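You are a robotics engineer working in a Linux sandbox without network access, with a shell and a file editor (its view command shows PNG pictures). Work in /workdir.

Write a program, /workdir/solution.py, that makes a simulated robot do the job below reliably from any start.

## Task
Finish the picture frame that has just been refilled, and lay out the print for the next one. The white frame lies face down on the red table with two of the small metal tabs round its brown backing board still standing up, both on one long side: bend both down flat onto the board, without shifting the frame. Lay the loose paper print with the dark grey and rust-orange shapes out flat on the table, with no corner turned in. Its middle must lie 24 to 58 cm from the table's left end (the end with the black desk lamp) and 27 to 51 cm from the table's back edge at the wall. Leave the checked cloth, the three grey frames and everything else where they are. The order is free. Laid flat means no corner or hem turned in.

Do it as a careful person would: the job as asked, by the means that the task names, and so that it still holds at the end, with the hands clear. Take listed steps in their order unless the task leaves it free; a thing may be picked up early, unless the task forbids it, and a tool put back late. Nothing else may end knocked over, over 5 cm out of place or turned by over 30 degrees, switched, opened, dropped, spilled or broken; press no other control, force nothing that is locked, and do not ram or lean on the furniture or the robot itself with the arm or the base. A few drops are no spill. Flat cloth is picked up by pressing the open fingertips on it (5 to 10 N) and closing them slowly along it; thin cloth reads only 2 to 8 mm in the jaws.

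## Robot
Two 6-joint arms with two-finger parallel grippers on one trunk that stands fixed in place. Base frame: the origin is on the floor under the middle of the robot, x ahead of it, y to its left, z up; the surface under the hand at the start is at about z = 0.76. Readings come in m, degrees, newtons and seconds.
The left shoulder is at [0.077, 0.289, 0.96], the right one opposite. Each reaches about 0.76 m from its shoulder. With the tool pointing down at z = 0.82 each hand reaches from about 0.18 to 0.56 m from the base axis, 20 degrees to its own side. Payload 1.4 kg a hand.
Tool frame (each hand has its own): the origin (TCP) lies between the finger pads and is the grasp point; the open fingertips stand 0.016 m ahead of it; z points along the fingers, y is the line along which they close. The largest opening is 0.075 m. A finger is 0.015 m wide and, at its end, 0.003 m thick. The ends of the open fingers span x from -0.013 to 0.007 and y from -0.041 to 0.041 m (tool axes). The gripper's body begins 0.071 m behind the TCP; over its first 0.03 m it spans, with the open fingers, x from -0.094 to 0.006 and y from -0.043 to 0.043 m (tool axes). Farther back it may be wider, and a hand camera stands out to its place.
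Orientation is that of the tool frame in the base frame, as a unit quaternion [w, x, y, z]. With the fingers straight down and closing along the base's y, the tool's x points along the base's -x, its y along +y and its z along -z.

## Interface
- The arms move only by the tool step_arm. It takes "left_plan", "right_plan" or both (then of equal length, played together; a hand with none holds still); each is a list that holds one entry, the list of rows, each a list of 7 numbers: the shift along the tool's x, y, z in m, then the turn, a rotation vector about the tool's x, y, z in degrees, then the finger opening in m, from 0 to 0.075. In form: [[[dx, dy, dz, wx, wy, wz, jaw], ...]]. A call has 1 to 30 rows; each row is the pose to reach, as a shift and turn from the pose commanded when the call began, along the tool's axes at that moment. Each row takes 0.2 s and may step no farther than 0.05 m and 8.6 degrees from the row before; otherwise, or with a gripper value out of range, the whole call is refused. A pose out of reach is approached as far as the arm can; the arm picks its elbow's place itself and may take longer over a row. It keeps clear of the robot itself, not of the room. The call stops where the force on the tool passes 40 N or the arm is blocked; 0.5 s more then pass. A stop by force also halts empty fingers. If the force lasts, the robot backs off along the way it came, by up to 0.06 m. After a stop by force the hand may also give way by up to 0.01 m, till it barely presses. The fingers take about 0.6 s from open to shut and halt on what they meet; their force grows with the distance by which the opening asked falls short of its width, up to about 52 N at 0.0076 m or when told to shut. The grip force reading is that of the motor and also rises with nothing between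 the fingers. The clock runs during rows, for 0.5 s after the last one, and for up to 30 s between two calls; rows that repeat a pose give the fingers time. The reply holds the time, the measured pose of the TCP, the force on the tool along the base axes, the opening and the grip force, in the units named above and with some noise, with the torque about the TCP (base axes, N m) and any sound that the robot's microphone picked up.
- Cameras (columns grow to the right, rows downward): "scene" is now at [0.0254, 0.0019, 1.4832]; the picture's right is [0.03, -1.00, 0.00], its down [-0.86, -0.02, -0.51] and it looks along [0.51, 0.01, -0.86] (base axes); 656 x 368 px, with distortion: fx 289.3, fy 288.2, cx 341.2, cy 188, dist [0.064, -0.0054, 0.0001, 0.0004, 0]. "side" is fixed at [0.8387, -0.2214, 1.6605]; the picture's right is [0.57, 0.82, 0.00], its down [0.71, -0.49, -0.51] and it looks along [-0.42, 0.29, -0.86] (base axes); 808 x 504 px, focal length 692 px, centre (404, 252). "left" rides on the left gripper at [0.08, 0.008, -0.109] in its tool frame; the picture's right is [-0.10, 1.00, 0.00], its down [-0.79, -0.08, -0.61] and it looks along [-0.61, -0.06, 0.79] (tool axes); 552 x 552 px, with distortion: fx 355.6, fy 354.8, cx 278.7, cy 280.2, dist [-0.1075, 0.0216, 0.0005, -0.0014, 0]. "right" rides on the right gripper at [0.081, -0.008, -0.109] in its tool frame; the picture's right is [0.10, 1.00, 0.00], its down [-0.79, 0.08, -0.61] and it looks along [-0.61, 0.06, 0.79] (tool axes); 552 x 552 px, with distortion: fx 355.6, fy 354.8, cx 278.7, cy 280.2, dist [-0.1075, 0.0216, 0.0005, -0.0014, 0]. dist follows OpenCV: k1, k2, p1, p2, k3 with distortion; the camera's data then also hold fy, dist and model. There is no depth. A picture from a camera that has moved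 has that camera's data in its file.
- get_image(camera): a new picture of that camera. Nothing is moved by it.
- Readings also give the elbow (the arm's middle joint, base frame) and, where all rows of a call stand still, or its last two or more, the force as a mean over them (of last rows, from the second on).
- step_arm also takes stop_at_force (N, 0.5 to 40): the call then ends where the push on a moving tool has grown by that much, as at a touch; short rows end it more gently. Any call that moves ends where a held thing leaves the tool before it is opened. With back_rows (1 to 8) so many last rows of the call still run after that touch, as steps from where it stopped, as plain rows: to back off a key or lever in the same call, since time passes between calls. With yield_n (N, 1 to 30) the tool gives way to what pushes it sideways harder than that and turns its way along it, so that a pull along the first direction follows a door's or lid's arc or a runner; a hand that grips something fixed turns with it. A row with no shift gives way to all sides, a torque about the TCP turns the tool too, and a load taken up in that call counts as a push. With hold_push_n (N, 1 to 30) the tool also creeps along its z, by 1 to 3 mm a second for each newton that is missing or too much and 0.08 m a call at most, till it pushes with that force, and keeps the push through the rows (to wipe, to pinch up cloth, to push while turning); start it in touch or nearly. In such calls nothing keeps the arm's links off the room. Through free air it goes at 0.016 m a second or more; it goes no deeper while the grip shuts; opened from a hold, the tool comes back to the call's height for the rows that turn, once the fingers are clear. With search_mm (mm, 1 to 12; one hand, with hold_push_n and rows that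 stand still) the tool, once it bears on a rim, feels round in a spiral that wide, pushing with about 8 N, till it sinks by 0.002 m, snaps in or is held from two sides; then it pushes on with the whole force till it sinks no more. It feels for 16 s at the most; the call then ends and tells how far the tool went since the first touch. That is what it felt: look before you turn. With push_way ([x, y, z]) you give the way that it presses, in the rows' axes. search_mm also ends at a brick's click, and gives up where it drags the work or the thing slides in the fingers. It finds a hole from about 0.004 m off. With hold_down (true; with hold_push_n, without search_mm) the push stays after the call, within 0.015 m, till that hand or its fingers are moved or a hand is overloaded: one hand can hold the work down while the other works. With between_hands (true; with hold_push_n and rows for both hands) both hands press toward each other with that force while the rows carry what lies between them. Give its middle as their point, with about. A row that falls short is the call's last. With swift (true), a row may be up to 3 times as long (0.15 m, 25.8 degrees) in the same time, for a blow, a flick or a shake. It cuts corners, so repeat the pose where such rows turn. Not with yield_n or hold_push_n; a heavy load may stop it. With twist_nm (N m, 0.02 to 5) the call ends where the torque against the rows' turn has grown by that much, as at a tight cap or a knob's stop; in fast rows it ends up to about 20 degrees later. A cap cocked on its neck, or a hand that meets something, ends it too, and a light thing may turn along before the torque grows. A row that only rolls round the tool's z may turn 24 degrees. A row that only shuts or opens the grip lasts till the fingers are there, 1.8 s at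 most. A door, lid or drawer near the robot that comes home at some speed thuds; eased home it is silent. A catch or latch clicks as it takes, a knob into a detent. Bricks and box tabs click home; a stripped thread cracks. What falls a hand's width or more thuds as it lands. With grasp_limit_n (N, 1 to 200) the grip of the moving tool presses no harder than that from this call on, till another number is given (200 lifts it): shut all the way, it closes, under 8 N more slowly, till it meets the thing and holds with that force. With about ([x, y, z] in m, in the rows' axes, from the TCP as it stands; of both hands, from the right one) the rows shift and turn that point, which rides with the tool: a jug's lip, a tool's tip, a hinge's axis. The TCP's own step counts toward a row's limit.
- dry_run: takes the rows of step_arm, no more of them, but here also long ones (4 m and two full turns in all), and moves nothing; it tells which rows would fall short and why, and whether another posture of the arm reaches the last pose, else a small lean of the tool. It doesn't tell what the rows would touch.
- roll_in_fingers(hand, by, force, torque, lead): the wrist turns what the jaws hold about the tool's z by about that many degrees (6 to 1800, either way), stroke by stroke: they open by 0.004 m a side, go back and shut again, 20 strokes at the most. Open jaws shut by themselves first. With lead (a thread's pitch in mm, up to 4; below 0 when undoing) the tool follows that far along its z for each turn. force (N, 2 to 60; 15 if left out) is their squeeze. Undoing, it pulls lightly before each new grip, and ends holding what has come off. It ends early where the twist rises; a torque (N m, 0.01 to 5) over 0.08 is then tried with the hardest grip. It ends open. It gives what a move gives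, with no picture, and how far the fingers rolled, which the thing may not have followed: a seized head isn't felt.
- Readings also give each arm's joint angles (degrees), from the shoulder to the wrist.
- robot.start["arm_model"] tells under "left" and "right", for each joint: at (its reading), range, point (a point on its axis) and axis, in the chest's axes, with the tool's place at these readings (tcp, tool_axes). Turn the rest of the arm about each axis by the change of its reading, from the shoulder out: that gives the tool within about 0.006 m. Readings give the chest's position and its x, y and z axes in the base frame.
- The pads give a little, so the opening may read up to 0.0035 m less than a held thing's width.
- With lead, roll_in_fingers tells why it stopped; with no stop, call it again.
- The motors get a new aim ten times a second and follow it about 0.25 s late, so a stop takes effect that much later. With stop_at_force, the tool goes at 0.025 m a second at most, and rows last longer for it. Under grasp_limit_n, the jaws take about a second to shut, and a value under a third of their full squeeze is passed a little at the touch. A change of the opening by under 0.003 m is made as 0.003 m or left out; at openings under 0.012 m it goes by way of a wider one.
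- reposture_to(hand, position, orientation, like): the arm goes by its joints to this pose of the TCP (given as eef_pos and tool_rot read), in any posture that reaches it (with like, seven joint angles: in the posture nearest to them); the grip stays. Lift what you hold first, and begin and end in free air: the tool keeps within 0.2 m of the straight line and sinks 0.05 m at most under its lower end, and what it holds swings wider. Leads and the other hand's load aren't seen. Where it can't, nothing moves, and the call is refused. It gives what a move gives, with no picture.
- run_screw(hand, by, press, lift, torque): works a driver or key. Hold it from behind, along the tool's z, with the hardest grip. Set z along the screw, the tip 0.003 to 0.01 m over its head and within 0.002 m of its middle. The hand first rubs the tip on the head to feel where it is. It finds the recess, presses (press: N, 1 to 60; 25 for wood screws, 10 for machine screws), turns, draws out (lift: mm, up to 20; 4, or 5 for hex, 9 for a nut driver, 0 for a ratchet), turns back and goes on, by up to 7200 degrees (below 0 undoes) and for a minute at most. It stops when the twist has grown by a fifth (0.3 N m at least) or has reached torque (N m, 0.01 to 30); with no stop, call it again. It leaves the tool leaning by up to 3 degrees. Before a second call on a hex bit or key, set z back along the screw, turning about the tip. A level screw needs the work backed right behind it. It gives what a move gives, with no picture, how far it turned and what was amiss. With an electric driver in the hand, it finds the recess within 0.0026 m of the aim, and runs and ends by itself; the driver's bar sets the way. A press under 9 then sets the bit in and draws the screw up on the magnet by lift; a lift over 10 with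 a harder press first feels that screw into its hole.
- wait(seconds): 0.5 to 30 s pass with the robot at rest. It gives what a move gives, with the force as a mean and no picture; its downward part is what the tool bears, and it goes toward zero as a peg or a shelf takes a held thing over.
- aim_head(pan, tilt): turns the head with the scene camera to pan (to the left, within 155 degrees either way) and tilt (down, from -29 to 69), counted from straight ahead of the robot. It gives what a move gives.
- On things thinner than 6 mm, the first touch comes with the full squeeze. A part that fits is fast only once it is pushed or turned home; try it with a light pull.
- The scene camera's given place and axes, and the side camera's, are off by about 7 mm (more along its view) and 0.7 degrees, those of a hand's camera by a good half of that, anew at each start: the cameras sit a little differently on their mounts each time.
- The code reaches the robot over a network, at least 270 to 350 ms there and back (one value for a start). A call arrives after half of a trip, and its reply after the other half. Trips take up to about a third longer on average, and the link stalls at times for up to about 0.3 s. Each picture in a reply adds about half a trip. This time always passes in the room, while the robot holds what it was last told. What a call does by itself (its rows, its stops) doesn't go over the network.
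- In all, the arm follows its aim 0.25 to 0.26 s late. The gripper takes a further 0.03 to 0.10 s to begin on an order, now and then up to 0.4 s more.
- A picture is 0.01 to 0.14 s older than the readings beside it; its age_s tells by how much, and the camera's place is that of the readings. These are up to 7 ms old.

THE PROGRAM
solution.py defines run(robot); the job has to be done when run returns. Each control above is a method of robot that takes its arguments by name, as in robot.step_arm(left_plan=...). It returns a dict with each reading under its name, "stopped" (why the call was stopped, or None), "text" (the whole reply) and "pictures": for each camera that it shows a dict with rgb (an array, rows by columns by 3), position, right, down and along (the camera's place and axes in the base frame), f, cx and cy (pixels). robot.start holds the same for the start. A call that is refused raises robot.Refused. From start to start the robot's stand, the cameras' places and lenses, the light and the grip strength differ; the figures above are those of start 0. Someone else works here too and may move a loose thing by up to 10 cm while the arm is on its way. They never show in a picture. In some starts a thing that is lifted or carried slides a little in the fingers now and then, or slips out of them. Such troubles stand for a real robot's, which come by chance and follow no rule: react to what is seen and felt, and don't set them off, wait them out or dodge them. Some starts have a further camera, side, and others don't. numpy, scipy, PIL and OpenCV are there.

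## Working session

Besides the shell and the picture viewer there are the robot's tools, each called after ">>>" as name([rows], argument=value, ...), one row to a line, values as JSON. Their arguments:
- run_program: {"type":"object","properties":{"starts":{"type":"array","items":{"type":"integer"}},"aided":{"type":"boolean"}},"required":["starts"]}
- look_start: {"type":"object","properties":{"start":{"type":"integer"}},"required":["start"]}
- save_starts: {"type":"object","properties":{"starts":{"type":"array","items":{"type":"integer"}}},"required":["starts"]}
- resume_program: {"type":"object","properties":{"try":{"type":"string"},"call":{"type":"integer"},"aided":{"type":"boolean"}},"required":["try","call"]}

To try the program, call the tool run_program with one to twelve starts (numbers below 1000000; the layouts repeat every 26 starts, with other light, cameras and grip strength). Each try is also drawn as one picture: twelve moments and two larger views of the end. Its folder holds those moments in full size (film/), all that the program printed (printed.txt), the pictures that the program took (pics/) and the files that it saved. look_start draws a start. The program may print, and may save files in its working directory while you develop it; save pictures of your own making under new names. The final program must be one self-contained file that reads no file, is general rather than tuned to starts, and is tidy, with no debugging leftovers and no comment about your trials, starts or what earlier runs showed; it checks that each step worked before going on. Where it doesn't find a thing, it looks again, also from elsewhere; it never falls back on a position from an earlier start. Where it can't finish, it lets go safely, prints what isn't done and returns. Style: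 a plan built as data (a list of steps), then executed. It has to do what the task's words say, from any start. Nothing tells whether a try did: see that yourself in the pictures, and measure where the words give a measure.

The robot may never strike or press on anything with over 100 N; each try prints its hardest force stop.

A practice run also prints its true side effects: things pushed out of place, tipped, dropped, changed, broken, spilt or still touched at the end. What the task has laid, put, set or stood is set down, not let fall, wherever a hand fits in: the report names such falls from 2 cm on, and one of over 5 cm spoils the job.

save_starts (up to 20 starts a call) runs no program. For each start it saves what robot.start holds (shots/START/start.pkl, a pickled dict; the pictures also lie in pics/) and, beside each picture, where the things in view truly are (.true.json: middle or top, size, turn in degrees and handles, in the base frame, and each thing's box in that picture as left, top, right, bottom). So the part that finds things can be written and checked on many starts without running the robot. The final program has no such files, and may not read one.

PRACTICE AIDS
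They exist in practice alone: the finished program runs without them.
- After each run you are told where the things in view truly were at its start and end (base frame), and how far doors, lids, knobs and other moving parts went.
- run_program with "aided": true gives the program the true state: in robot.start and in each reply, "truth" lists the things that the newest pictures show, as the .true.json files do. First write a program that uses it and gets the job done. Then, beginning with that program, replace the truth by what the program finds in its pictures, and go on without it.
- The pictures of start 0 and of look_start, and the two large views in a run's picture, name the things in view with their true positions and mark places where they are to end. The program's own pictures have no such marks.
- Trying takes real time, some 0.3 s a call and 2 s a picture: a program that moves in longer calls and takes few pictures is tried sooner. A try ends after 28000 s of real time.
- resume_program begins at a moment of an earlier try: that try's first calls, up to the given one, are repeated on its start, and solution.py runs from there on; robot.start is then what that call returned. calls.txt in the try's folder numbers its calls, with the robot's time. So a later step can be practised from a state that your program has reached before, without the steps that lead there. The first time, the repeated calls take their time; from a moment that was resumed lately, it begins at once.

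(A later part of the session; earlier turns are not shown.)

```bash
cd /workdir; cat > summ.py <<'E'
import json,glob,pickle,numpy as np
for s in range(26):
    th={}
    for f in glob.glob(f'shots/{s}/pics/*.true.json'):
        for t in json.load(open(f))['things']: th[t['name']]=t
    d=pickle.load(open(f'shots/{s}/start.pkl','rb'))
    print('==',s,list(d['pictures']),d['left_eef_pos'],d['right_eef_pos'],d['head pan, tilt'],d['chest position'])
    for n,t in sorted(th.items()):
        if 'drawer' in n or 'pane' in n or 'backing' in n: continue
        print('   ',n,t.get('centre',t.get('top')),t.get('yaw',''),t.get('size','') if 'print' in n or 'table' in n else '',t.get('now',''),t.get('corners','') if 'print' in n or 'cloth' in n else '', t.get('lies_open',''))
E
python3 summ.py
```

```text
== 0 ['scene', 'right', 'left', 'side'] [0.3212, 0.0963, 0.9703] [0.3594, -0.245, 0.9706] [1.6, 59.5] [0.0, 0.0, 0.9599]
    checked cloth [0.599, -0.132, 0.766]    [[0.681, -0.206, 0.763], [0.683, -0.078, 0.771], [0.515, -0.077, 0.769], [0.51, -0.151, 0.767]] 0.26
    near left table part [0.615, 0.32, 0.76] -90.0 [0.33, 0.236]   
    rust abstract print [0.711, 0.019, 0.761]    [[0.864, 0.118, 0.761], [0.567, 0.131, 0.761], [0.557, -0.079, 0.761], [0.854, -0.092, 0.761]] 1.0
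    white frame bottom tab [0.306, -0.34, 0.772]   -0.0  
    white frame hanger ring [0.567, -0.34, 0.773]   -0.0  
    white frame lower right tab [0.375, -0.44, 0.772]   -0.0  
    white frame upper right tab [0.525, -0.44, 0.772]   -0.0  
    white picture frame [0.45, -0.34, 0.768] -90.0    
== 1 ['scene', 'right', 'left', 'side'] [0.2738, 0.0107, 0.9717] [0.2837, -0.2735, 0.97] [-5.4, 53.8] [-0.0001, -0.0, 0.9602]
    checked cloth [0.499, -0.182, 0.766]    [[0.581, -0.256, 0.763], [0.583, -0.128, 0.771], [0.415, -0.127, 0.769], [0.409, -0.201, 0.767]] 0.26
    near left table part [0.515, 0.27, 0.76] -90.0 [0.33, 0.236]   
    rust abstract print [0.611, -0.031, 0.761]    [[0.764, 0.068, 0.761], [0.467, 0.081, 0.761], [0.457, -0.129, 0.761], [0.754, -0.142, 0.761]] 1.0
    white frame bottom tab [0.206, -0.39, 0.772]   -0.0  
    white frame lower right tab [0.275, -0.49, 0.772]   -0.0  
    white frame upper left tab [0.425, -0.284, 0.779]   90.0  
    white frame upper right tab [0.425, -0.49, 0.772]   -0.0  
    white picture frame [0.35, -0.39, 0.768] -90.0    
== 2 ['scene', 'right', 'left', 'side'] [0.2679, 0.051, 0.9716] [0.3519, -0.2965, 0.9705] [-0.7, 66.3] [0.0001, -0.0002, 0.9601]
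    checked cloth [0.549, -0.182, 0.766]    [[0.631, -0.256, 0.763], [0.633, -0.128, 0.771], [0.465, -0.127, 0.769], [0.459, -0.201, 0.767]] 0.26
    near left table part [0.565, 0.27, 0.76] -90.0 [0.33, 0.236]   
    rust abstract print [0.661, -0.031, 0.761]    [[0.814, 0.068, 0.761], [0.517, 0.081, 0.761], [0.507, -0.129, 0.761], [0.804, -0.142, 0.761]] 1.0
    white frame bottom tab [0.256, -0.39, 0.772]   -0.0  
    white frame lower right tab [0.325, -0.49, 0.772]   -0.0  
    white frame upper left tab [0.475, -0.284, 0.779]   90.0  
    white frame upper right tab [0.475, -0.49, 0.772]   -0.0  
    white picture frame [0.4, -0.39, 0.768] -90.0    
== 3 ['scene', 'right', 'left', 'side'] [0.27, 0.0444, 0.9711] [0.2732, -0.1915, 1.0228] [16.1, 54.5] [-0.0, -0.0001, 0.96]
    checked cloth [0.599, -0.132, 0.766]    [[0.681, -0.206, 0.763], [0.683, -0.078, 0.771], [0.515, -0.077, 0.769], [0.51, -0.151, 0.767]] 0.26
    near left table part [0.615, 0.32, 0.76] -90.0 [0.33, 0.236]   
    rust abstract print [0.711, 0.019, 0.761]    [[0.864, 0.118, 0.761], [0.567, 0.131, 0.761], [0.557, -0.079, 0.761], [0.854, -0.092, 0.761]] 1.0
    white frame bottom tab [0.306, -0.34, 0.772]   -0.0  
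    white frame lower left tab [0.375, -0.234, 0.779]   90.0  
    white frame lower right tab [0.375, -0.44, 0.772]   -0.0  
    white frame upper right tab [0.525, -0.44, 0.772]   -0.0  
    white picture frame [0.45, -0.34, 0.768] -90.0    
== 4 ['scene', 'right', 'left', 'side'] [0.2731, 0.0126, 0.9713] [0.3605, -0.2769, 0.9706] [11.3, 55.2] [0.0, 0.0, 0.96]
    checked cloth [0.499, -0.182, 0.766]    [[0.581, -0.256, 0.763], [0.583, -0.128, 0.771], [0.415, -0.127, 0.769], [0.409, -0.201, 0.767]] 0.26
    near left table part [0.515, 0.27, 0.76] -90.0 [0.33, 0.236]   
    rust abstract print [0.611, -0.031, 0.761]    [[0.764, 0.068, 0.761], [0.467, 0.081, 0.761], [0.457, -0.129, 0.761], [0.754, -0.142, 0.761]] 1.0
    white frame bottom tab [0.206, -0.39, 0.772]   -0.0  
    white frame hanger ring [0.467, -0.39, 0.773]   -0.0  
    white frame top tab [0.494, -0.435, 0.772]   -0.0  
    white frame upper left tab [0.425, -0.284, 0.779]   90.0  
    white frame upper right tab [0.425, -0.49, 0.772]   -0.0  
    white picture frame [0.35, -0.39, 0.768] -90.0    
== 5 ['scene', 'right', 'left', 'side'] [0.2689, 0.0486, 0.9708] [0.2832, -0.2717, 0.9697] [0.9, 57.1] [0.0001, 0.0001, 0.9601]
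    checked cloth [0.549, -0.182, 0.766]    [[0.631, -0.256, 0.763], [0.633, -0.128, 0.771], [0.465, -0.127, 0.769], [0.459, -0.201, 0.767]] 0.26
    near left table part [0.565, 0.27, 0.76] -90.0 [0.33, 0.236]   
    rust abstract print [0.661, -0.031, 0.761]    [[0.814, 0.068, 0.761], [0.517, 0.081, 0.761], [0.507, -0.129, 0.761], [0.804, -0.142, 0.761]] 1.0
    white frame bottom tab [0.256, -0.39, 0.772]   -0.0  
    white frame lower right tab [0.325, -0.49, 0.772]   -0.0  
    white frame upper left tab [0.475, -0.284, 0.779]   90.0  
    white frame upper right tab [0.475, -0.49, 0.772]   -0.0  
    white picture frame [0.4, -0.39, 0.768] -90.0    
== 6 ['scene', 'right', 'left', 'side'] [0.2638, 0.0679, 0.9724] [0.348, -0.1877, 0.9704] [22.7, 61.9] [0.0, -0.0, 0.9599]
    checked cloth [0.599, -0.132, 0.766]    [[0.681, -0.206, 0.763], [0.683, -0.078, 0.771], [0.515, -0.077, 0.769], [0.51, -0.151, 0.767]] 0.26
    near left table part [0.615, 0.32, 0.76] -90.0 [0.33, 0.236]   
    rust abstract print [0.711, 0.019, 0.761]    [[0.864, 0.118, 0.761], [0.567, 0.131, 0.761], [0.557, -0.079, 0.761], [0.854, -0.092, 0.761]] 1.0
    white frame bottom tab [0.306, -0.34, 0.772]   -0.0  
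    white frame hanger ring [0.567, -0.34, 0.773]   -0.0  
    white frame lower left tab [0.375, -0.234, 0.779]   90.0  
    white frame lower right tab [0.375, -0.44, 0.772]   -0.0  
    white frame upper right tab [0.525, -0.44, 0.772]   -0.0  
    white picture frame [0.45, -0.34, 0.768] -90.0    
== 7 ['scene', 'right', 'left', 'side'] [0.2715, 0.024, 0.9941] [0.3275, -0.3256, 0.9708] [1.3, 59.4] [0.0001, 0.0, 0.96]
    checked cloth [0.499, -0.182, 0.766]    [[0.581, -0.256, 0.763], [0.583, -0.128, 0.771], [0.415, -0.127, 0.769], [0.409, -0.201, 0.767]] 0.26
    near left table part [0.515, 0.27, 0.76] -90.0 [0.33, 0.236]   
    rust abstract print [0.611, -0.031, 0.761]    [[0.764, 0.068, 0.761], [0.467, 0.081, 0.761], [0.457, -0.129, 0.761], [0.754, -0.142, 0.761]] 1.0
    white frame bottom tab [0.206, -0.39, 0.772]   -0.0  
    white frame hanger ring [0.467, -0.39, 0.773]   -0.0  
    white frame lower left tab [0.275, -0.284, 0.779]   90.0  
    white frame lower right tab [0.275, -0.49, 0.772]   -0.0  
    white frame upper left tab [0.425, -0.284, 0.779]   90.0  
    white frame upper right tab [0.425, -0.49, 0.772]   -0.0  
    white picture frame [0.35, -0.39, 0.768] -90.0    
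== 8 ['scene', 'right', 'left', 'side'] [0.2675, 0.052, 0.9711] [0.2705, -0.195, 1.0278] [12.6, 64.6] [-0.0001, 0.0001, 0.9598]
    checked cloth [0.549, -0.182, 0.766]    [[0.631, -0.256, 0.763], [0.633, -0.128, 0.771], [0.465, -0.127, 0.769], [0.459, -0.201, 0.767]] 0.26
    near left table part [0.565, 0.27, 0.76] -90.0 [0.33, 0.236]   
    rust abstract print [0.661, -0.031, 0.761]    [[0.814, 0.068, 0.761], [0.517, 0.081, 0.761], [0.507, -0.129, 0.761], [0.804, -0.142, 0.761]] 1.0
    white frame bottom tab [0.256, -0.39, 0.772]   -0.0  
    white frame hanger ring [0.517, -0.39, 0.773]   -0.0  
    white picture frame [0.4, -0.39, 0.768] -90.0    
== 9 ['scene', 'right', 'left', 'side'] [0.2648, 0.0612, 0.993] [0.3146, -0.2388, 0.9912] [20.5, 61.6] [0.0001, -0.0, 0.9599]
    checked cloth [0.599, -0.132, 0.766]    [[0.681, -0.206, 0.763], [0.683, -0.078, 0.771], [0.515, -0.077, 0.769], [0.51, -0.151, 0.767]] 0.26
    near left table part [0.615, 0.32, 0.76] -90.0 [0.33, 0.236]   
    rust abstract print [0.711, 0.019, 0.761]    [[0.864, 0.118, 0.761], [0.567, 0.131, 0.761], [0.557, -0.079, 0.761], [0.854, -0.092, 0.761]] 1.0
    white frame bottom tab [0.306, -0.34, 0.772]   -0.0  
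    white frame lower left tab [0.375, -0.234, 0.779]   90.0  
    white frame lower right tab [0.375, -0.44, 0.772]   -0.0  
    white frame upper right tab [0.525, -0.44, 0.772]   -0.0  
    white picture frame [0.45, -0.34, 0.768] -90.0    
== 10 ['scene', 'right', 'left', 'side'] [0.272, 0.0343, 0.9713] [0.2787, -0.2788, 1.0197] [3.2, 65.7] [-0.0001, 0.0001, 0.9601]
    checked cloth [0.499, -0.182, 0.766]    [[0.581, -0.256, 0.763], [0.583, -0.128, 0.771], [0.415, -0.127, 0.769], [0.409, -0.201, 0.767]] 0.26
    near left table part [0.515, 0.27, 0.76] -90.0 [0.33, 0.236]   
    rust abstract print [0.611, -0.031, 0.761]    [[0.764, 0.068, 0.761], [0.467, 0.081, 0.761], [0.457, -0.129, 0.761], [0.754, -0.142, 0.761]] 1.0
    white frame bottom tab [0.206, -0.39, 0.772]   -0.0  
    white frame lower right tab [0.275, -0.49, 0.772]   -0.0  
    white frame upper left tab [0.425, -0.284, 0.779]   90.0  
    white frame upper right tab [0.425, -0.49, 0.772]   -0.0  
    white picture frame [0.35, -0.39, 0.768] -90.0    
== 11 ['scene', 'right', 'left', 'side'] [0.2713, 0.0369, 0.9711] [0.3217, -0.3144, 0.9699] [15.6, 52.5] [-0.0, 0.0, 0.9601]
    checked cloth [0.549, -0.182, 0.766]    [[0.631, -0.256, 0.763], [0.633, -0.128, 0.771], [0.465, -0.127, 0.769], [0.459, -0.201, 0.767]] 0.26
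    near left table part [0.565, 0.27, 0.76] -90.0 [0.33, 0.236]   
    rust abstract print [0.661, -0.031, 0.761]    [[0.814, 0.068, 0.761], [0.517, 0.081, 0.761], [0.507, -0.129, 0.761], [0.804, -0.142, 0.761]] 1.0
    white frame bottom tab [0.256, -0.39, 0.772]   -0.0  
    white frame hanger ring [0.517, -0.39, 0.773]   -0.0  
    white frame lower right tab [0.325, -0.49, 0.772]   -0.0  
    white frame upper right tab [0.475, -0.49, 0.772]   -0.0  
    white picture frame [0.4, -0.39, 0.768] -90.0    
== 12 ['scene', 'right', 'left', 'side'] [0.2652, 0.0615, 0.9711] [0.2962, -0.1518, 0.9703] [-2.3, 61.2] [0.0002, -0.0, 0.96]
    checked cloth [0.599, -0.132, 0.766]    [[0.681, -0.206, 0.763], [0.683, -0.078, 0.771], [0.515, -0.077, 0.769], [0.51, -0.151, 0.767]] 0.26
    near left table part [0.615, 0.32, 0.76] -90.0 [0.33, 0.236]   
    rust abstract print [0.711, 0.019, 0.761]    [[0.864, 0.118, 0.761], [0.567, 0.131, 0.761], [0.557, -0.079, 0.761], [0.854, -0.092, 0.761]] 1.0
    white frame bottom tab [0.306, -0.34, 0.772]   -0.0  
    white frame lower left tab [0.375, -0.234, 0.779]   90.0  
    white frame lower right tab [0.375, -0.44, 0.772]   -0.0  
    white frame upper right tab [0.525, -0.44, 0.772]   -0.0  
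    white picture frame [0.45, -0.34, 0.768] -90.0    
== 13 ['scene', 'right', 'left', 'side'] [0.2707, 0.042, 0.9713] [0.2959, -0.2607, 0.9699] [3.6, 60.8] [0.0001, -0.0002, 0.96]
    checked cloth [0.499, -0.182, 0.766]    [[0.581, -0.256, 0.763], [0.583, -0.128, 0.771], [0.415, -0.127, 0.769], [0.409, -0.201, 0.767]] 0.26
    near left table part [0.515, 0.27, 0.76] -90.0 [0.33, 0.236]   
    rust abstract print [0.611, -0.031, 0.761]    [[0.764, 0.068, 0.761], [0.467, 0.081, 0.761], [0.457, -0.129, 0.761], [0.754, -0.142, 0.761]] 1.0
    white frame bottom tab [0.206, -0.39, 0.772]   -0.0  
    white frame lower right tab [0.275, -0.49, 0.772]   -0.0  
    white frame top tab [0.494, -0.435, 0.772]   -0.0  
    white frame upper left tab [0.425, -0.284, 0.779]   90.0  
    white frame upper right tab [0.425, -0.49, 0.772]   -0.0  
    white picture frame [0.35, -0.39, 0.768] -90.0    
== 14 ['scene', 'right', 'left', 'side'] [0.2737, 0.0078, 0.9715] [0.3191, -0.232, 0.9704] [-3.6, 54.0] [0.0, -0.0, 0.9601]
    checked cloth [0.549, -0.182, 0.766]    [[0.631, -0.256, 0.763], [0.633, -0.128, 0.771], [0.465, -0.127, 0.769], [0.459, -0.201, 0.767]] 0.26
    near left table part [0.565, 0.27, 0.76] -90.0 [0.33, 0.236]   
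    rust abstract print [0.661, -0.031, 0.761]    [[0.814, 0.068, 0.761], [0.517, 0.081, 0.761], [0.507, -0.129, 0.761], [0.804, -0.142, 0.761]] 1.0
    white frame bottom tab [0.256, -0.39, 0.772]   -0.0  
    white frame hanger ring [0.517, -0.39, 0.773]   -0.0  
    white frame lower right tab [0.325, -0.49, 0.772]   -0.0  
    white frame upper left tab [0.475, -0.284, 0.779]   90.0  
    white frame upper right tab [0.475, -0.49, 0.772]   -0.0  
    white picture frame [0.4, -0.39, 0.768] -90.0    
== 15 ['scene', 'right', 'left', 'side'] [0.2726, 0.0326, 0.9729] [0.3138, -0.3022, 0.9703] [9.7, 51.2] [-0.0001, 0.0001, 0.9599]
    checked cloth [0.499, -0.182, 0.766]    [[0.581, -0.256, 0.763], [0.583, -0.128, 0.771], [0.415, -0.127, 0.769], [0.409, -0.201, 0.767]] 0.26
    near left table part [0.515, 0.27, 0.76] -90.0 [0.33, 0.236]   
    rust abstract print [0.611, -0.031, 0.761]    [[0.764, 0.068, 0.761], [0.467, 0.081, 0.761], [0.457, -0.129, 0.761], [0.754, -0.142, 0.761]] 1.0
    white frame lower right tab [0.275, -0.49, 0.772]   -0.0  
    white frame upper right tab [0.425, -0.49, 0.772]   -0.0  
    white picture frame [0.35, -0.39, 0.768] -90.0    
== 16 ['scene', 'right', 'left', 'side'] [0.2703, 0.0412, 0.9711] [0.3071, -0.2466, 1.0022] [-1.8, 53.5] [-0.0001, 0.0001, 0.9601]
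    checked cloth [0.549, -0.182, 0.766]    [[0.631, -0.256, 0.763], [0.633, -0.128, 0.771], [0.465, -0.127, 0.769], [0.459, -0.201, 0.767]] 0.26
    near left table part [0.565, 0.27, 0.76] -90.0 [0.33, 0.236]   
    rust abstract print [0.661, -0.031, 0.761]    [[0.814, 0.068, 0.761], [0.517, 0.081, 0.761], [0.507, -0.129, 0.761], [0.804, -0.142, 0.761]] 1.0
    white frame bottom tab [0.256, -0.39, 0.772]   -0.0  
    white frame lower right tab [0.325, -0.49, 0.772]   -0.0  
    white frame upper right tab [0.475, -0.49, 0.772]   -0.0  
    white picture frame [0.4, -0.39, 0.768] -90.0    
== 17 ['scene', 'right', 'left', 'side'] [0.2684, 0.0434, 0.9704] [0.2968, -0.2597, 1.0249] [-0.2, 68.8] [0.0001, 0.0, 0.9599]
    checked cloth [0.499, -0.182, 0.766]    [[0.581, -0.256, 0.763], [0.583, -0.128, 0.771], [0.415, -0.127, 0.769], [0.409, -0.201, 0.767]] 0.26
    near left table part [0.515, 0.27, 0.76] -90.0 [0.33, 0.236]   
    rust abstract print [0.611, -0.031, 0.761]    [[0.764, 0.068, 0.761], [0.467, 0.081, 0.761], [0.457, -0.129, 0.761], [0.754, -0.142, 0.761]] 1.0
    white frame bottom tab [0.206, -0.39, 0.772]   -0.0  
    white frame lower right tab [0.275, -0.49, 0.772]   -0.0  
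    white frame upper left tab [0.425, -0.284, 0.779]   90.0  
    white frame upper right tab [0.425, -0.49, 0.772]   -0.0  
    white picture frame [0.35, -0.39, 0.768] -90.0    
== 18 ['scene', 'right', 'left', 'side'] [0.2665, 0.0569, 0.971] [0.3114, -0.2441, 0.9709] [-8.8, 55.5] [-0.0001, -0.0001, 0.9601]
    checked cloth [0.549, -0.182, 0.766]    [[0.631, -0.256, 0.763], [0.633, -0.128, 0.771], [0.465, -0.127, 0.769], [0.459, -0.201, 0.767]] 0.26
    near left table part [0.565, 0.27, 0.76] -90.0 [0.33, 0.236]   
    rust abstract print [0.661, -0.031, 0.761]    [[0.814, 0.068, 0.761], [0.517, 0.081, 0.761], [0.507, -0.129, 0.761], [0.804, -0.142, 0.761]] 1.0
    white frame bottom tab [0.256, -0.39, 0.772]   -0.0  
    white frame lower right tab [0.325, -0.49, 0.772]   -0.0  
    white frame upper left tab [0.475, -0.284, 0.779]   90.0  
    white frame upper right tab [0.475, -0.49, 0.772]   -0.0  
    white picture frame [0.4, -0.39, 0.768] -90.0    
== 19 ['scene', 'right', 'left', 'side'] [0.2733, 0.0222, 0.9712] [0.3318, -0.2703, 0.9958] [-1.9, 65.9] [0.0, -0.0002, 0.9602]
    checked cloth [0.549, -0.182, 0.766]    [[0.631, -0.256, 0.763], [0.633, -0.127, 0.771], [0.465, -0.127, 0.769], [0.46, -0.201, 0.767]] 0.26
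    near left table part [0.565, 0.27, 0.76] -90.0 [0.33, 0.236]   
    rust abstract print [0.661, -0.03, 0.761]    [[0.814, 0.068, 0.761], [0.517, 0.081, 0.761], [0.507, -0.129, 0.761], [0.804, -0.142, 0.761]] 1.0
    white frame bottom tab [0.256, -0.39, 0.772]   -0.0  
    white frame hanger ring [0.517, -0.39, 0.773]   -0.0  
    white frame lower right tab [0.325, -0.49, 0.772]   -0.0  
    white frame upper left tab [0.475, -0.284, 0.779]   90.0  
    white frame upper right tab [0.475, -0.49, 0.772]   -0.0  
    white picture frame [0.4, -0.39, 0.768] -90.0    
== 20 ['scene', 'right', 'left', 'side'] [0.2733, 0.0153, 0.9716] [0.3603, -0.2851, 0.9704] [-8.6, 60.8] [-0.0001, -0.0, 0.96]
    checked cloth [0.549, -0.182, 0.766]    [[0.631, -0.256, 0.763], [0.633, -0.128, 0.771], [0.465, -0.127, 0.769], [0.459, -0.201, 0.767]] 0.26
    near left table part [0.565, 0.27, 0.76] -90.0 [0.33, 0.236]   
    rust abstract print [0.661, -0.031, 0.761]    [[0.814, 0.068, 0.761], [0.517, 0.081, 0.761], [0.507, -0.129, 0.761], [0.804, -0.142, 0.761]] 1.0
    white frame hanger ring [0.517, -0.39, 0.773]   -0.0  
    white frame lower right tab [0.325, -0.49, 0.772]   -0.0  
    white frame top tab [0.544, -0.435, 0.772]   -0.0  
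    white frame upper right tab [0.475, -0.49, 0.772]   -0.0  
    white picture frame [0.4, -0.39, 0.768] -90.0    
== 21 ['scene', 'right', 'left', 'side'] [0.2715, 0.0355, 0.9712] [0.353, -0.268, 0.971] [19.2, 56.3] [0.0001, -0.0001, 0.9599]
    checked cloth [0.549, -0.182, 0.766]    [[0.631, -0.256, 0.763], [0.633, -0.128, 0.771], [0.465, -0.127, 0.769], [0.459, -0.201, 0.767]] 0.26
    near left table part [0.565, 0.27, 0.76] -90.0 [0.33, 0.236]   
    rust abstract print [0.661, -0.031, 0.761]    [[0.814, 0.068, 0.761], [0.517, 0.081, 0.761], [0.507, -0.129, 0.761], [0.804, -0.142, 0.761]] 1.0
    white frame bottom tab [0.256, -0.39, 0.772]   -0.0  
    white frame hanger ring [0.517, -0.39, 0.773]   -0.0  
    white frame lower right tab [0.325, -0.49, 0.772]   -0.0  
    white frame upper left tab [0.475, -0.284, 0.779]   90.0  
    white frame upper right tab [0.475, -0.49, 0.772]   -0.0  
    white picture frame [0.4, -0.39, 0.768] -90.0    
== 22 ['scene', 'right', 'left', 'side'] [0.273, 0.0143, 0.9714] [0.3228, -0.2267, 1.0036] [-1.8, 63.0] [-0.0001, 0.0001, 0.96]
    checked cloth [0.549, -0.182, 0.766]    [[0.631, -0.256, 0.763], [0.633, -0.128, 0.771], [0.465, -0.127, 0.769], [0.459, -0.201, 0.767]] 0.26
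    near left table part [0.565, 0.27, 0.76] -90.0 [0.33, 0.236]   
    rust abstract print [0.661, -0.031, 0.761]    [[0.814, 0.068, 0.761], [0.517, 0.081, 0.761], [0.507, -0.129, 0.761], [0.804, -0.142, 0.761]] 1.0
    white frame bottom tab [0.256, -0.39, 0.772]   -0.0  
    white frame hanger ring [0.517, -0.39, 0.773]   -0.0  
    white frame lower right tab [0.325, -0.49, 0.772]   -0.0  
    white frame top tab [0.544, -0.435, 0.772]   -0.0  
    white frame upper left tab [0.475, -0.284, 0.779]   90.0  
    white frame upper right tab [0.475, -0.49, 0.772]   -0.0  
    white picture frame [0.4, -0.39, 0.768] -90.0    
== 23 ['scene', 'right', 'left', 'side'] [0.2704, 0.0448, 0.9711] [0.2967, -0.2588, 0.9981] [8.1, 63.3] [-0.0, -0.0002, 0.96]
    checked cloth [0.549, -0.182, 0.766]    [[0.631, -0.256, 0.763], [0.633, -0.127, 0.771], [0.465, -0.127, 0.769], [0.46, -0.201, 0.767]] 0.26
    near left table part [0.565, 0.27, 0.76] -90.0 [0.33, 0.236]   
    rust abstract print [0.661, -0.03, 0.761]    [[0.814, 0.068, 0.761], [0.517, 0.081, 0.761], [0.507, -0.129, 0.761], [0.804, -0.142, 0.761]] 1.0
    white frame bottom tab [0.256, -0.39, 0.772]   -0.0  
    white frame hanger ring [0.517, -0.39, 0.773]   -0.0  
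    white frame lower right tab [0.325, -0.49, 0.772]   -0.0  
    white frame upper left tab [0.475, -0.284, 0.779]   90.0  
    white frame upper right tab [0.475, -0.49, 0.772]   -0.0  
    white picture frame [0.4, -0.39, 0.768] -90.0    
== 24 ['scene', 'right', 'left', 'side'] [0.2731, 0.0214, 0.9719] [0.2822, -0.2753, 0.9699] [-6.9, 59.0] [0.0, -0.0001, 0.9602]
    checked cloth [0.549, -0.182, 0.766]    [[0.631, -0.256, 0.763], [0.633, -0.128, 0.771], [0.465, -0.127, 0.769], [0.459, -0.201, 0.767]] 0.26
    near left table part [0.565, 0.27, 0.76] -90.0 [0.33, 0.236]   
    rust abstract print [0.661, -0.031, 0.761]    [[0.814, 0.068, 0.761], [0.517, 0.081, 0.761], [0.507, -0.129, 0.761], [0.804, -0.142, 0.761]] 1.0
    white frame bottom tab [0.256, -0.39, 0.772]   -0.0  
    white frame lower right tab [0.325, -0.49, 0.772]   -0.0  
    white frame upper left tab [0.475, -0.284, 0.779]   90.0  
    white frame upper right tab [0.475, -0.49, 0.772]   -0.0  
    white picture frame [0.4, -0.39, 0.768] -90.0    
== 25 ['scene', 'right', 'left', 'side'] [0.2706, 0.0447, 1.0022] [0.3151, -0.2373, 0.9705] [-1.3, 55.8] [0.0001, -0.0, 0.9601]
    checked cloth [0.549, -0.182, 0.766]    [[0.631, -0.256, 0.763], [0.633, -0.128, 0.771], [0.465, -0.127, 0.769], [0.459, -0.201, 0.767]] 0.26
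    near left table part [0.565, 0.27, 0.76] -90.0 [0.33, 0.236]   
    rust abstract print [0.661, -0.031, 0.761]    [[0.814, 0.068, 0.761], [0.517, 0.081, 0.761], [0.507, -0.129, 0.761], [0.804, -0.142, 0.761]] 1.0
    white frame bottom tab [0.256, -0.39, 0.772]   -0.0  
    white frame lower right tab [0.325, -0.49, 0.772]   -0.0  
    white frame upper right tab [0.475, -0.49, 0.772]   -0.0  
    white picture frame [0.4, -0.39, 0.768] -90.0    
```

```bash
cd /workdir; mkdir -p v; cat > mont.py <<'E'
import sys,cv2,numpy as np
def mont(ims,cols,out,labels=None):
    h=max(i.shape[0] for i in ims);w=max(i.shape[1] for i in ims)
    rows=(len(ims)+cols-1)//cols
    M=np.zeros((rows*h,cols*w,3),np.uint8)
    for k,i in enumerate(ims):
        i=i.copy()
        if i.ndim==2: i=cv2.cvtColor(i,cv2.COLOR_GRAY2BGR)
        if labels: cv2.putText(i,str(labels[k]),(5,20),0,0.6,(0,255,255),2)
        M[k//cols*h:k//cols*h+i.shape[0],k%cols*w:k%cols*w+i.shape[1]]=i
    cv2.imwrite(out,M)
if __name__=='__main__':
    out,cols=sys.argv[1],int(sys.argv[2])
    fs=sys.argv[3:]
    mont([cv2.imread(f) for f in fs],cols,out,[f.split('/')[-1][:-4] for f in fs])
E
python3 -c "
from mont import *
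for a in (0,9,18):
    ss=[s for s in range(a,min(26,a+9))]
    mont([cv2.imread(f'shots/{s}/pics/000_scene.png') for s in ss],3,f'v/scene{a}.png',ss)
"
```

```text
(no output)
```

View /workdir/v/scene0.png

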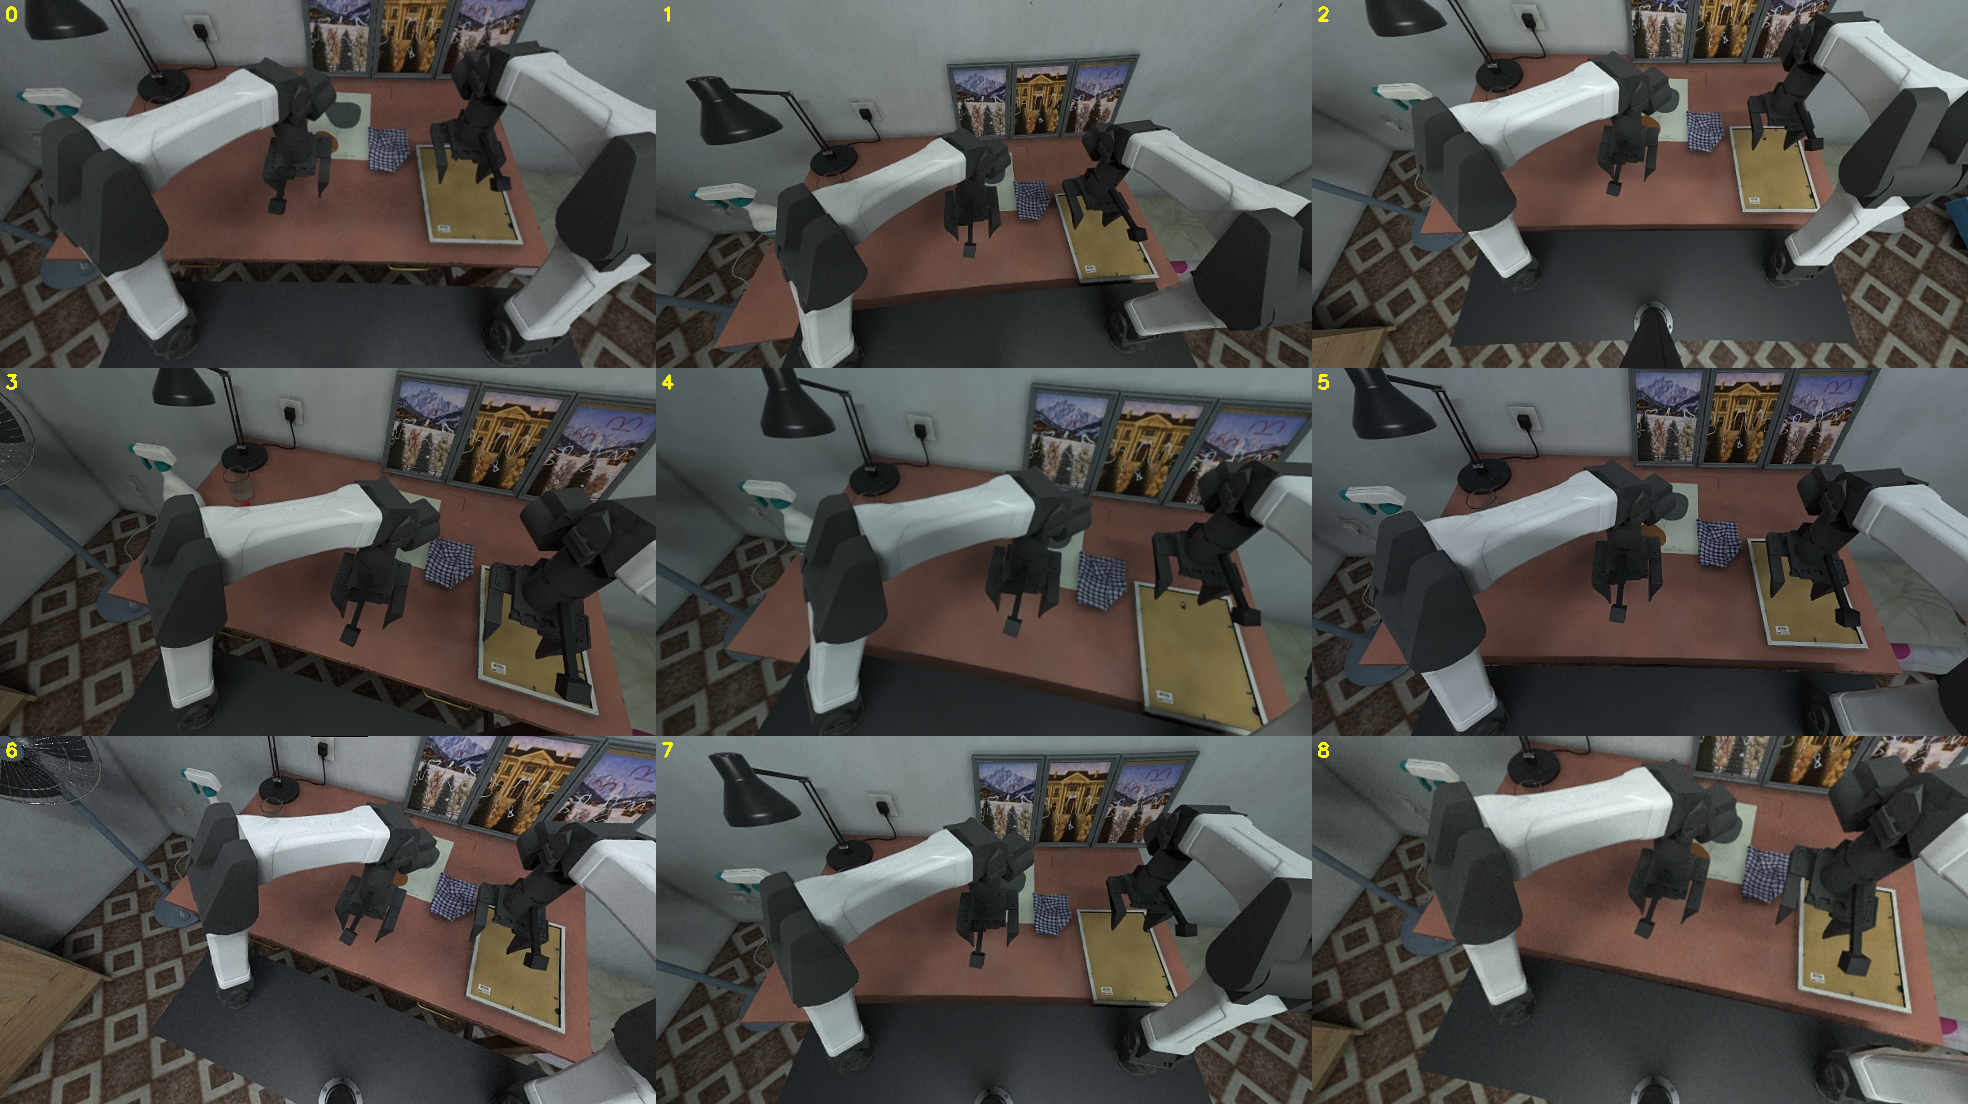

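```bash
cd /workdir; python3 -c "
from mont import *
ss=[1,2,3,6,7,9]
mont([cv2.imread(f'shots/{s}/pics/000_right.png') for s in ss],3,f'v/r.png',ss)
ss=[1,2,3,6]
mont([cv2.imread(f'shots/{s}/pics/000_side.png') for s in ss],2,f'v/s.png',ss)
"; grep -h -o '{"name": "white frame [a-z]* left tab[^}]*}' shots/7/pics/*.true.json;  grep -h -o '{"name": "white frame top tab[^}]*}' shots/4/pics/*.true.json; cat shots/*/pics/*.true.json | grep -o '"name": "[^"]*"' | sort | uniq -c
```

```text
{"name": "white frame upper left tab", "centre": [0.425, -0.284, 0.779], "handles": [[0.425, -0.284, 0.784]], "moves": "turns", "axis": [-1.0, 0.0, 0.0], "pivot": [0.425, -0.284, 0.772], "now": 90.0, "shut_open": [0.0, 92.0]}
{"name": "white frame lower left tab", "centre": [0.275, -0.284, 0.779], "handles": [[0.275, -0.284, 0.784]], "moves": "turns", "axis": [-1.0, 0.0, 0.0], "pivot": [0.275, -0.284, 0.772], "now": 90.0, "shut_open": [0.0, 92.0], "box": [-8, 159, 0, 167]}
{"name": "white frame upper left tab", "centre": [0.425, -0.284, 0.779], "handles": [[0.425, -0.284, 0.784]], "moves": "turns", "axis": [-1.0, 0.0, 0.0], "pivot": [0.425, -0.284, 0.772], "now": 90.0, "shut_open": [0.0, 92.0]}
{"name": "white frame lower left tab", "centre": [0.275, -0.284, 0.779], "handles": [[0.275, -0.284, 0.784]], "moves": "turns", "axis": [-1.0, 0.0, 0.0], "pivot": [0.275, -0.284, 0.772], "now": 90.0, "shut_open": [0.0, 92.0], "box": [316, 79, 320, 87]}
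{"name": "white frame upper left tab", "centre": [0.425, -0.284, 0.779], "handles": [[0.425, -0.284, 0.784]], "moves": "turns", "axis": [-1.0, 0.0, 0.0], "pivot": [0.425, -0.284, 0.772], "now": 90.0, "shut_open": [0.0, 92.0]}
{"name": "white frame lower left tab", "centre": [0.275, -0.284, 0.779], "handles": [[0.275, -0.284, 0.784]], "moves": "turns", "axis": [-1.0, 0.0, 0.0], "pivot": [0.275, -0.284, 0.772], "now": 90.0, "shut_open": [0.0, 92.0]}
{"name": "white frame upper left tab", "centre": [0.425, -0.284, 0.779], "handles": [[0.425, -0.284, 0.784]], "moves": "turns", "axis": [-1.0, 0.0, 0.0], "pivot": [0.425, -0.284, 0.772], "now": 90.0, "shut_open": [0.0, 92.0], "box": [372, 443, 376, 452]}
{"name": "white frame lower left tab", "centre": [0.275, -0.284, 0.779], "handles": [[0.275, -0.284, 0.784]], "moves": "turns", "axis": [-1.0, 0.0, 0.0], "pivot": [0.275, -0.284, 0.772], "now": 90.0, "shut_open": [0.0, 92.0]}
{"name": "white frame top tab", "centre": [0.494, -0.435, 0.772], "handles": [[0.488, -0.435, 0.772]], "moves": "turns", "axis": [0.0, 1.0, 0.0], "pivot": [0.5, -0.435, 0.772], "now": -0.0, "shut_open": [0.0, 92.0]}
{"name": "white frame top tab", "centre": [0.494, -0.435, 0.772], "handles": [[0.488, -0.435, 0.772]], "moves": "turns", "axis": [0.0, 1.0, 0.0], "pivot": [0.5, -0.435, 0.772], "now": -0.0, "shut_open": [0.0, 92.0], "box": [106, 230, 112, 241]}
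{"name": "white frame top tab", "centre": [0.494, -0.435, 0.772], "handles": [[0.488, -0.435, 0.772]], "moves": "turns", "axis": [0.0, 1.0, 0.0], "pivot": [0.5, -0.435, 0.772], "now": -0.0, "shut_open": [0.0, 92.0]}
{"name": "white frame top tab", "centre": [0.494, -0.435, 0.772], "handles": [[0.488, -0.435, 0.772]], "moves": "turns", "axis": [0.0, 1.0, 0.0], "pivot": [0.5, -0.435, 0.772], "now": -0.0, "shut_open": [0.0, 92.0]}
    104 "name": "checked cloth"
     24 "name": "left table drawer"
    104 "name": "near left table part"
     76 "name": "right table drawer"
    104 "name": "rust abstract print"
    104 "name": "white frame backing board"
     96 "name": "white frame bottom tab"
     48 "name": "white frame hanger ring"
     20 "name": "white frame lower left tab"
     96 "name": "white frame lower right tab"
     96 "name": "white frame pane"
     16 "name": "white frame top tab"
     60 "name": "white frame upper left tab"
    100 "name": "white frame upper right tab"
    104 "name": "white picture frame"
```

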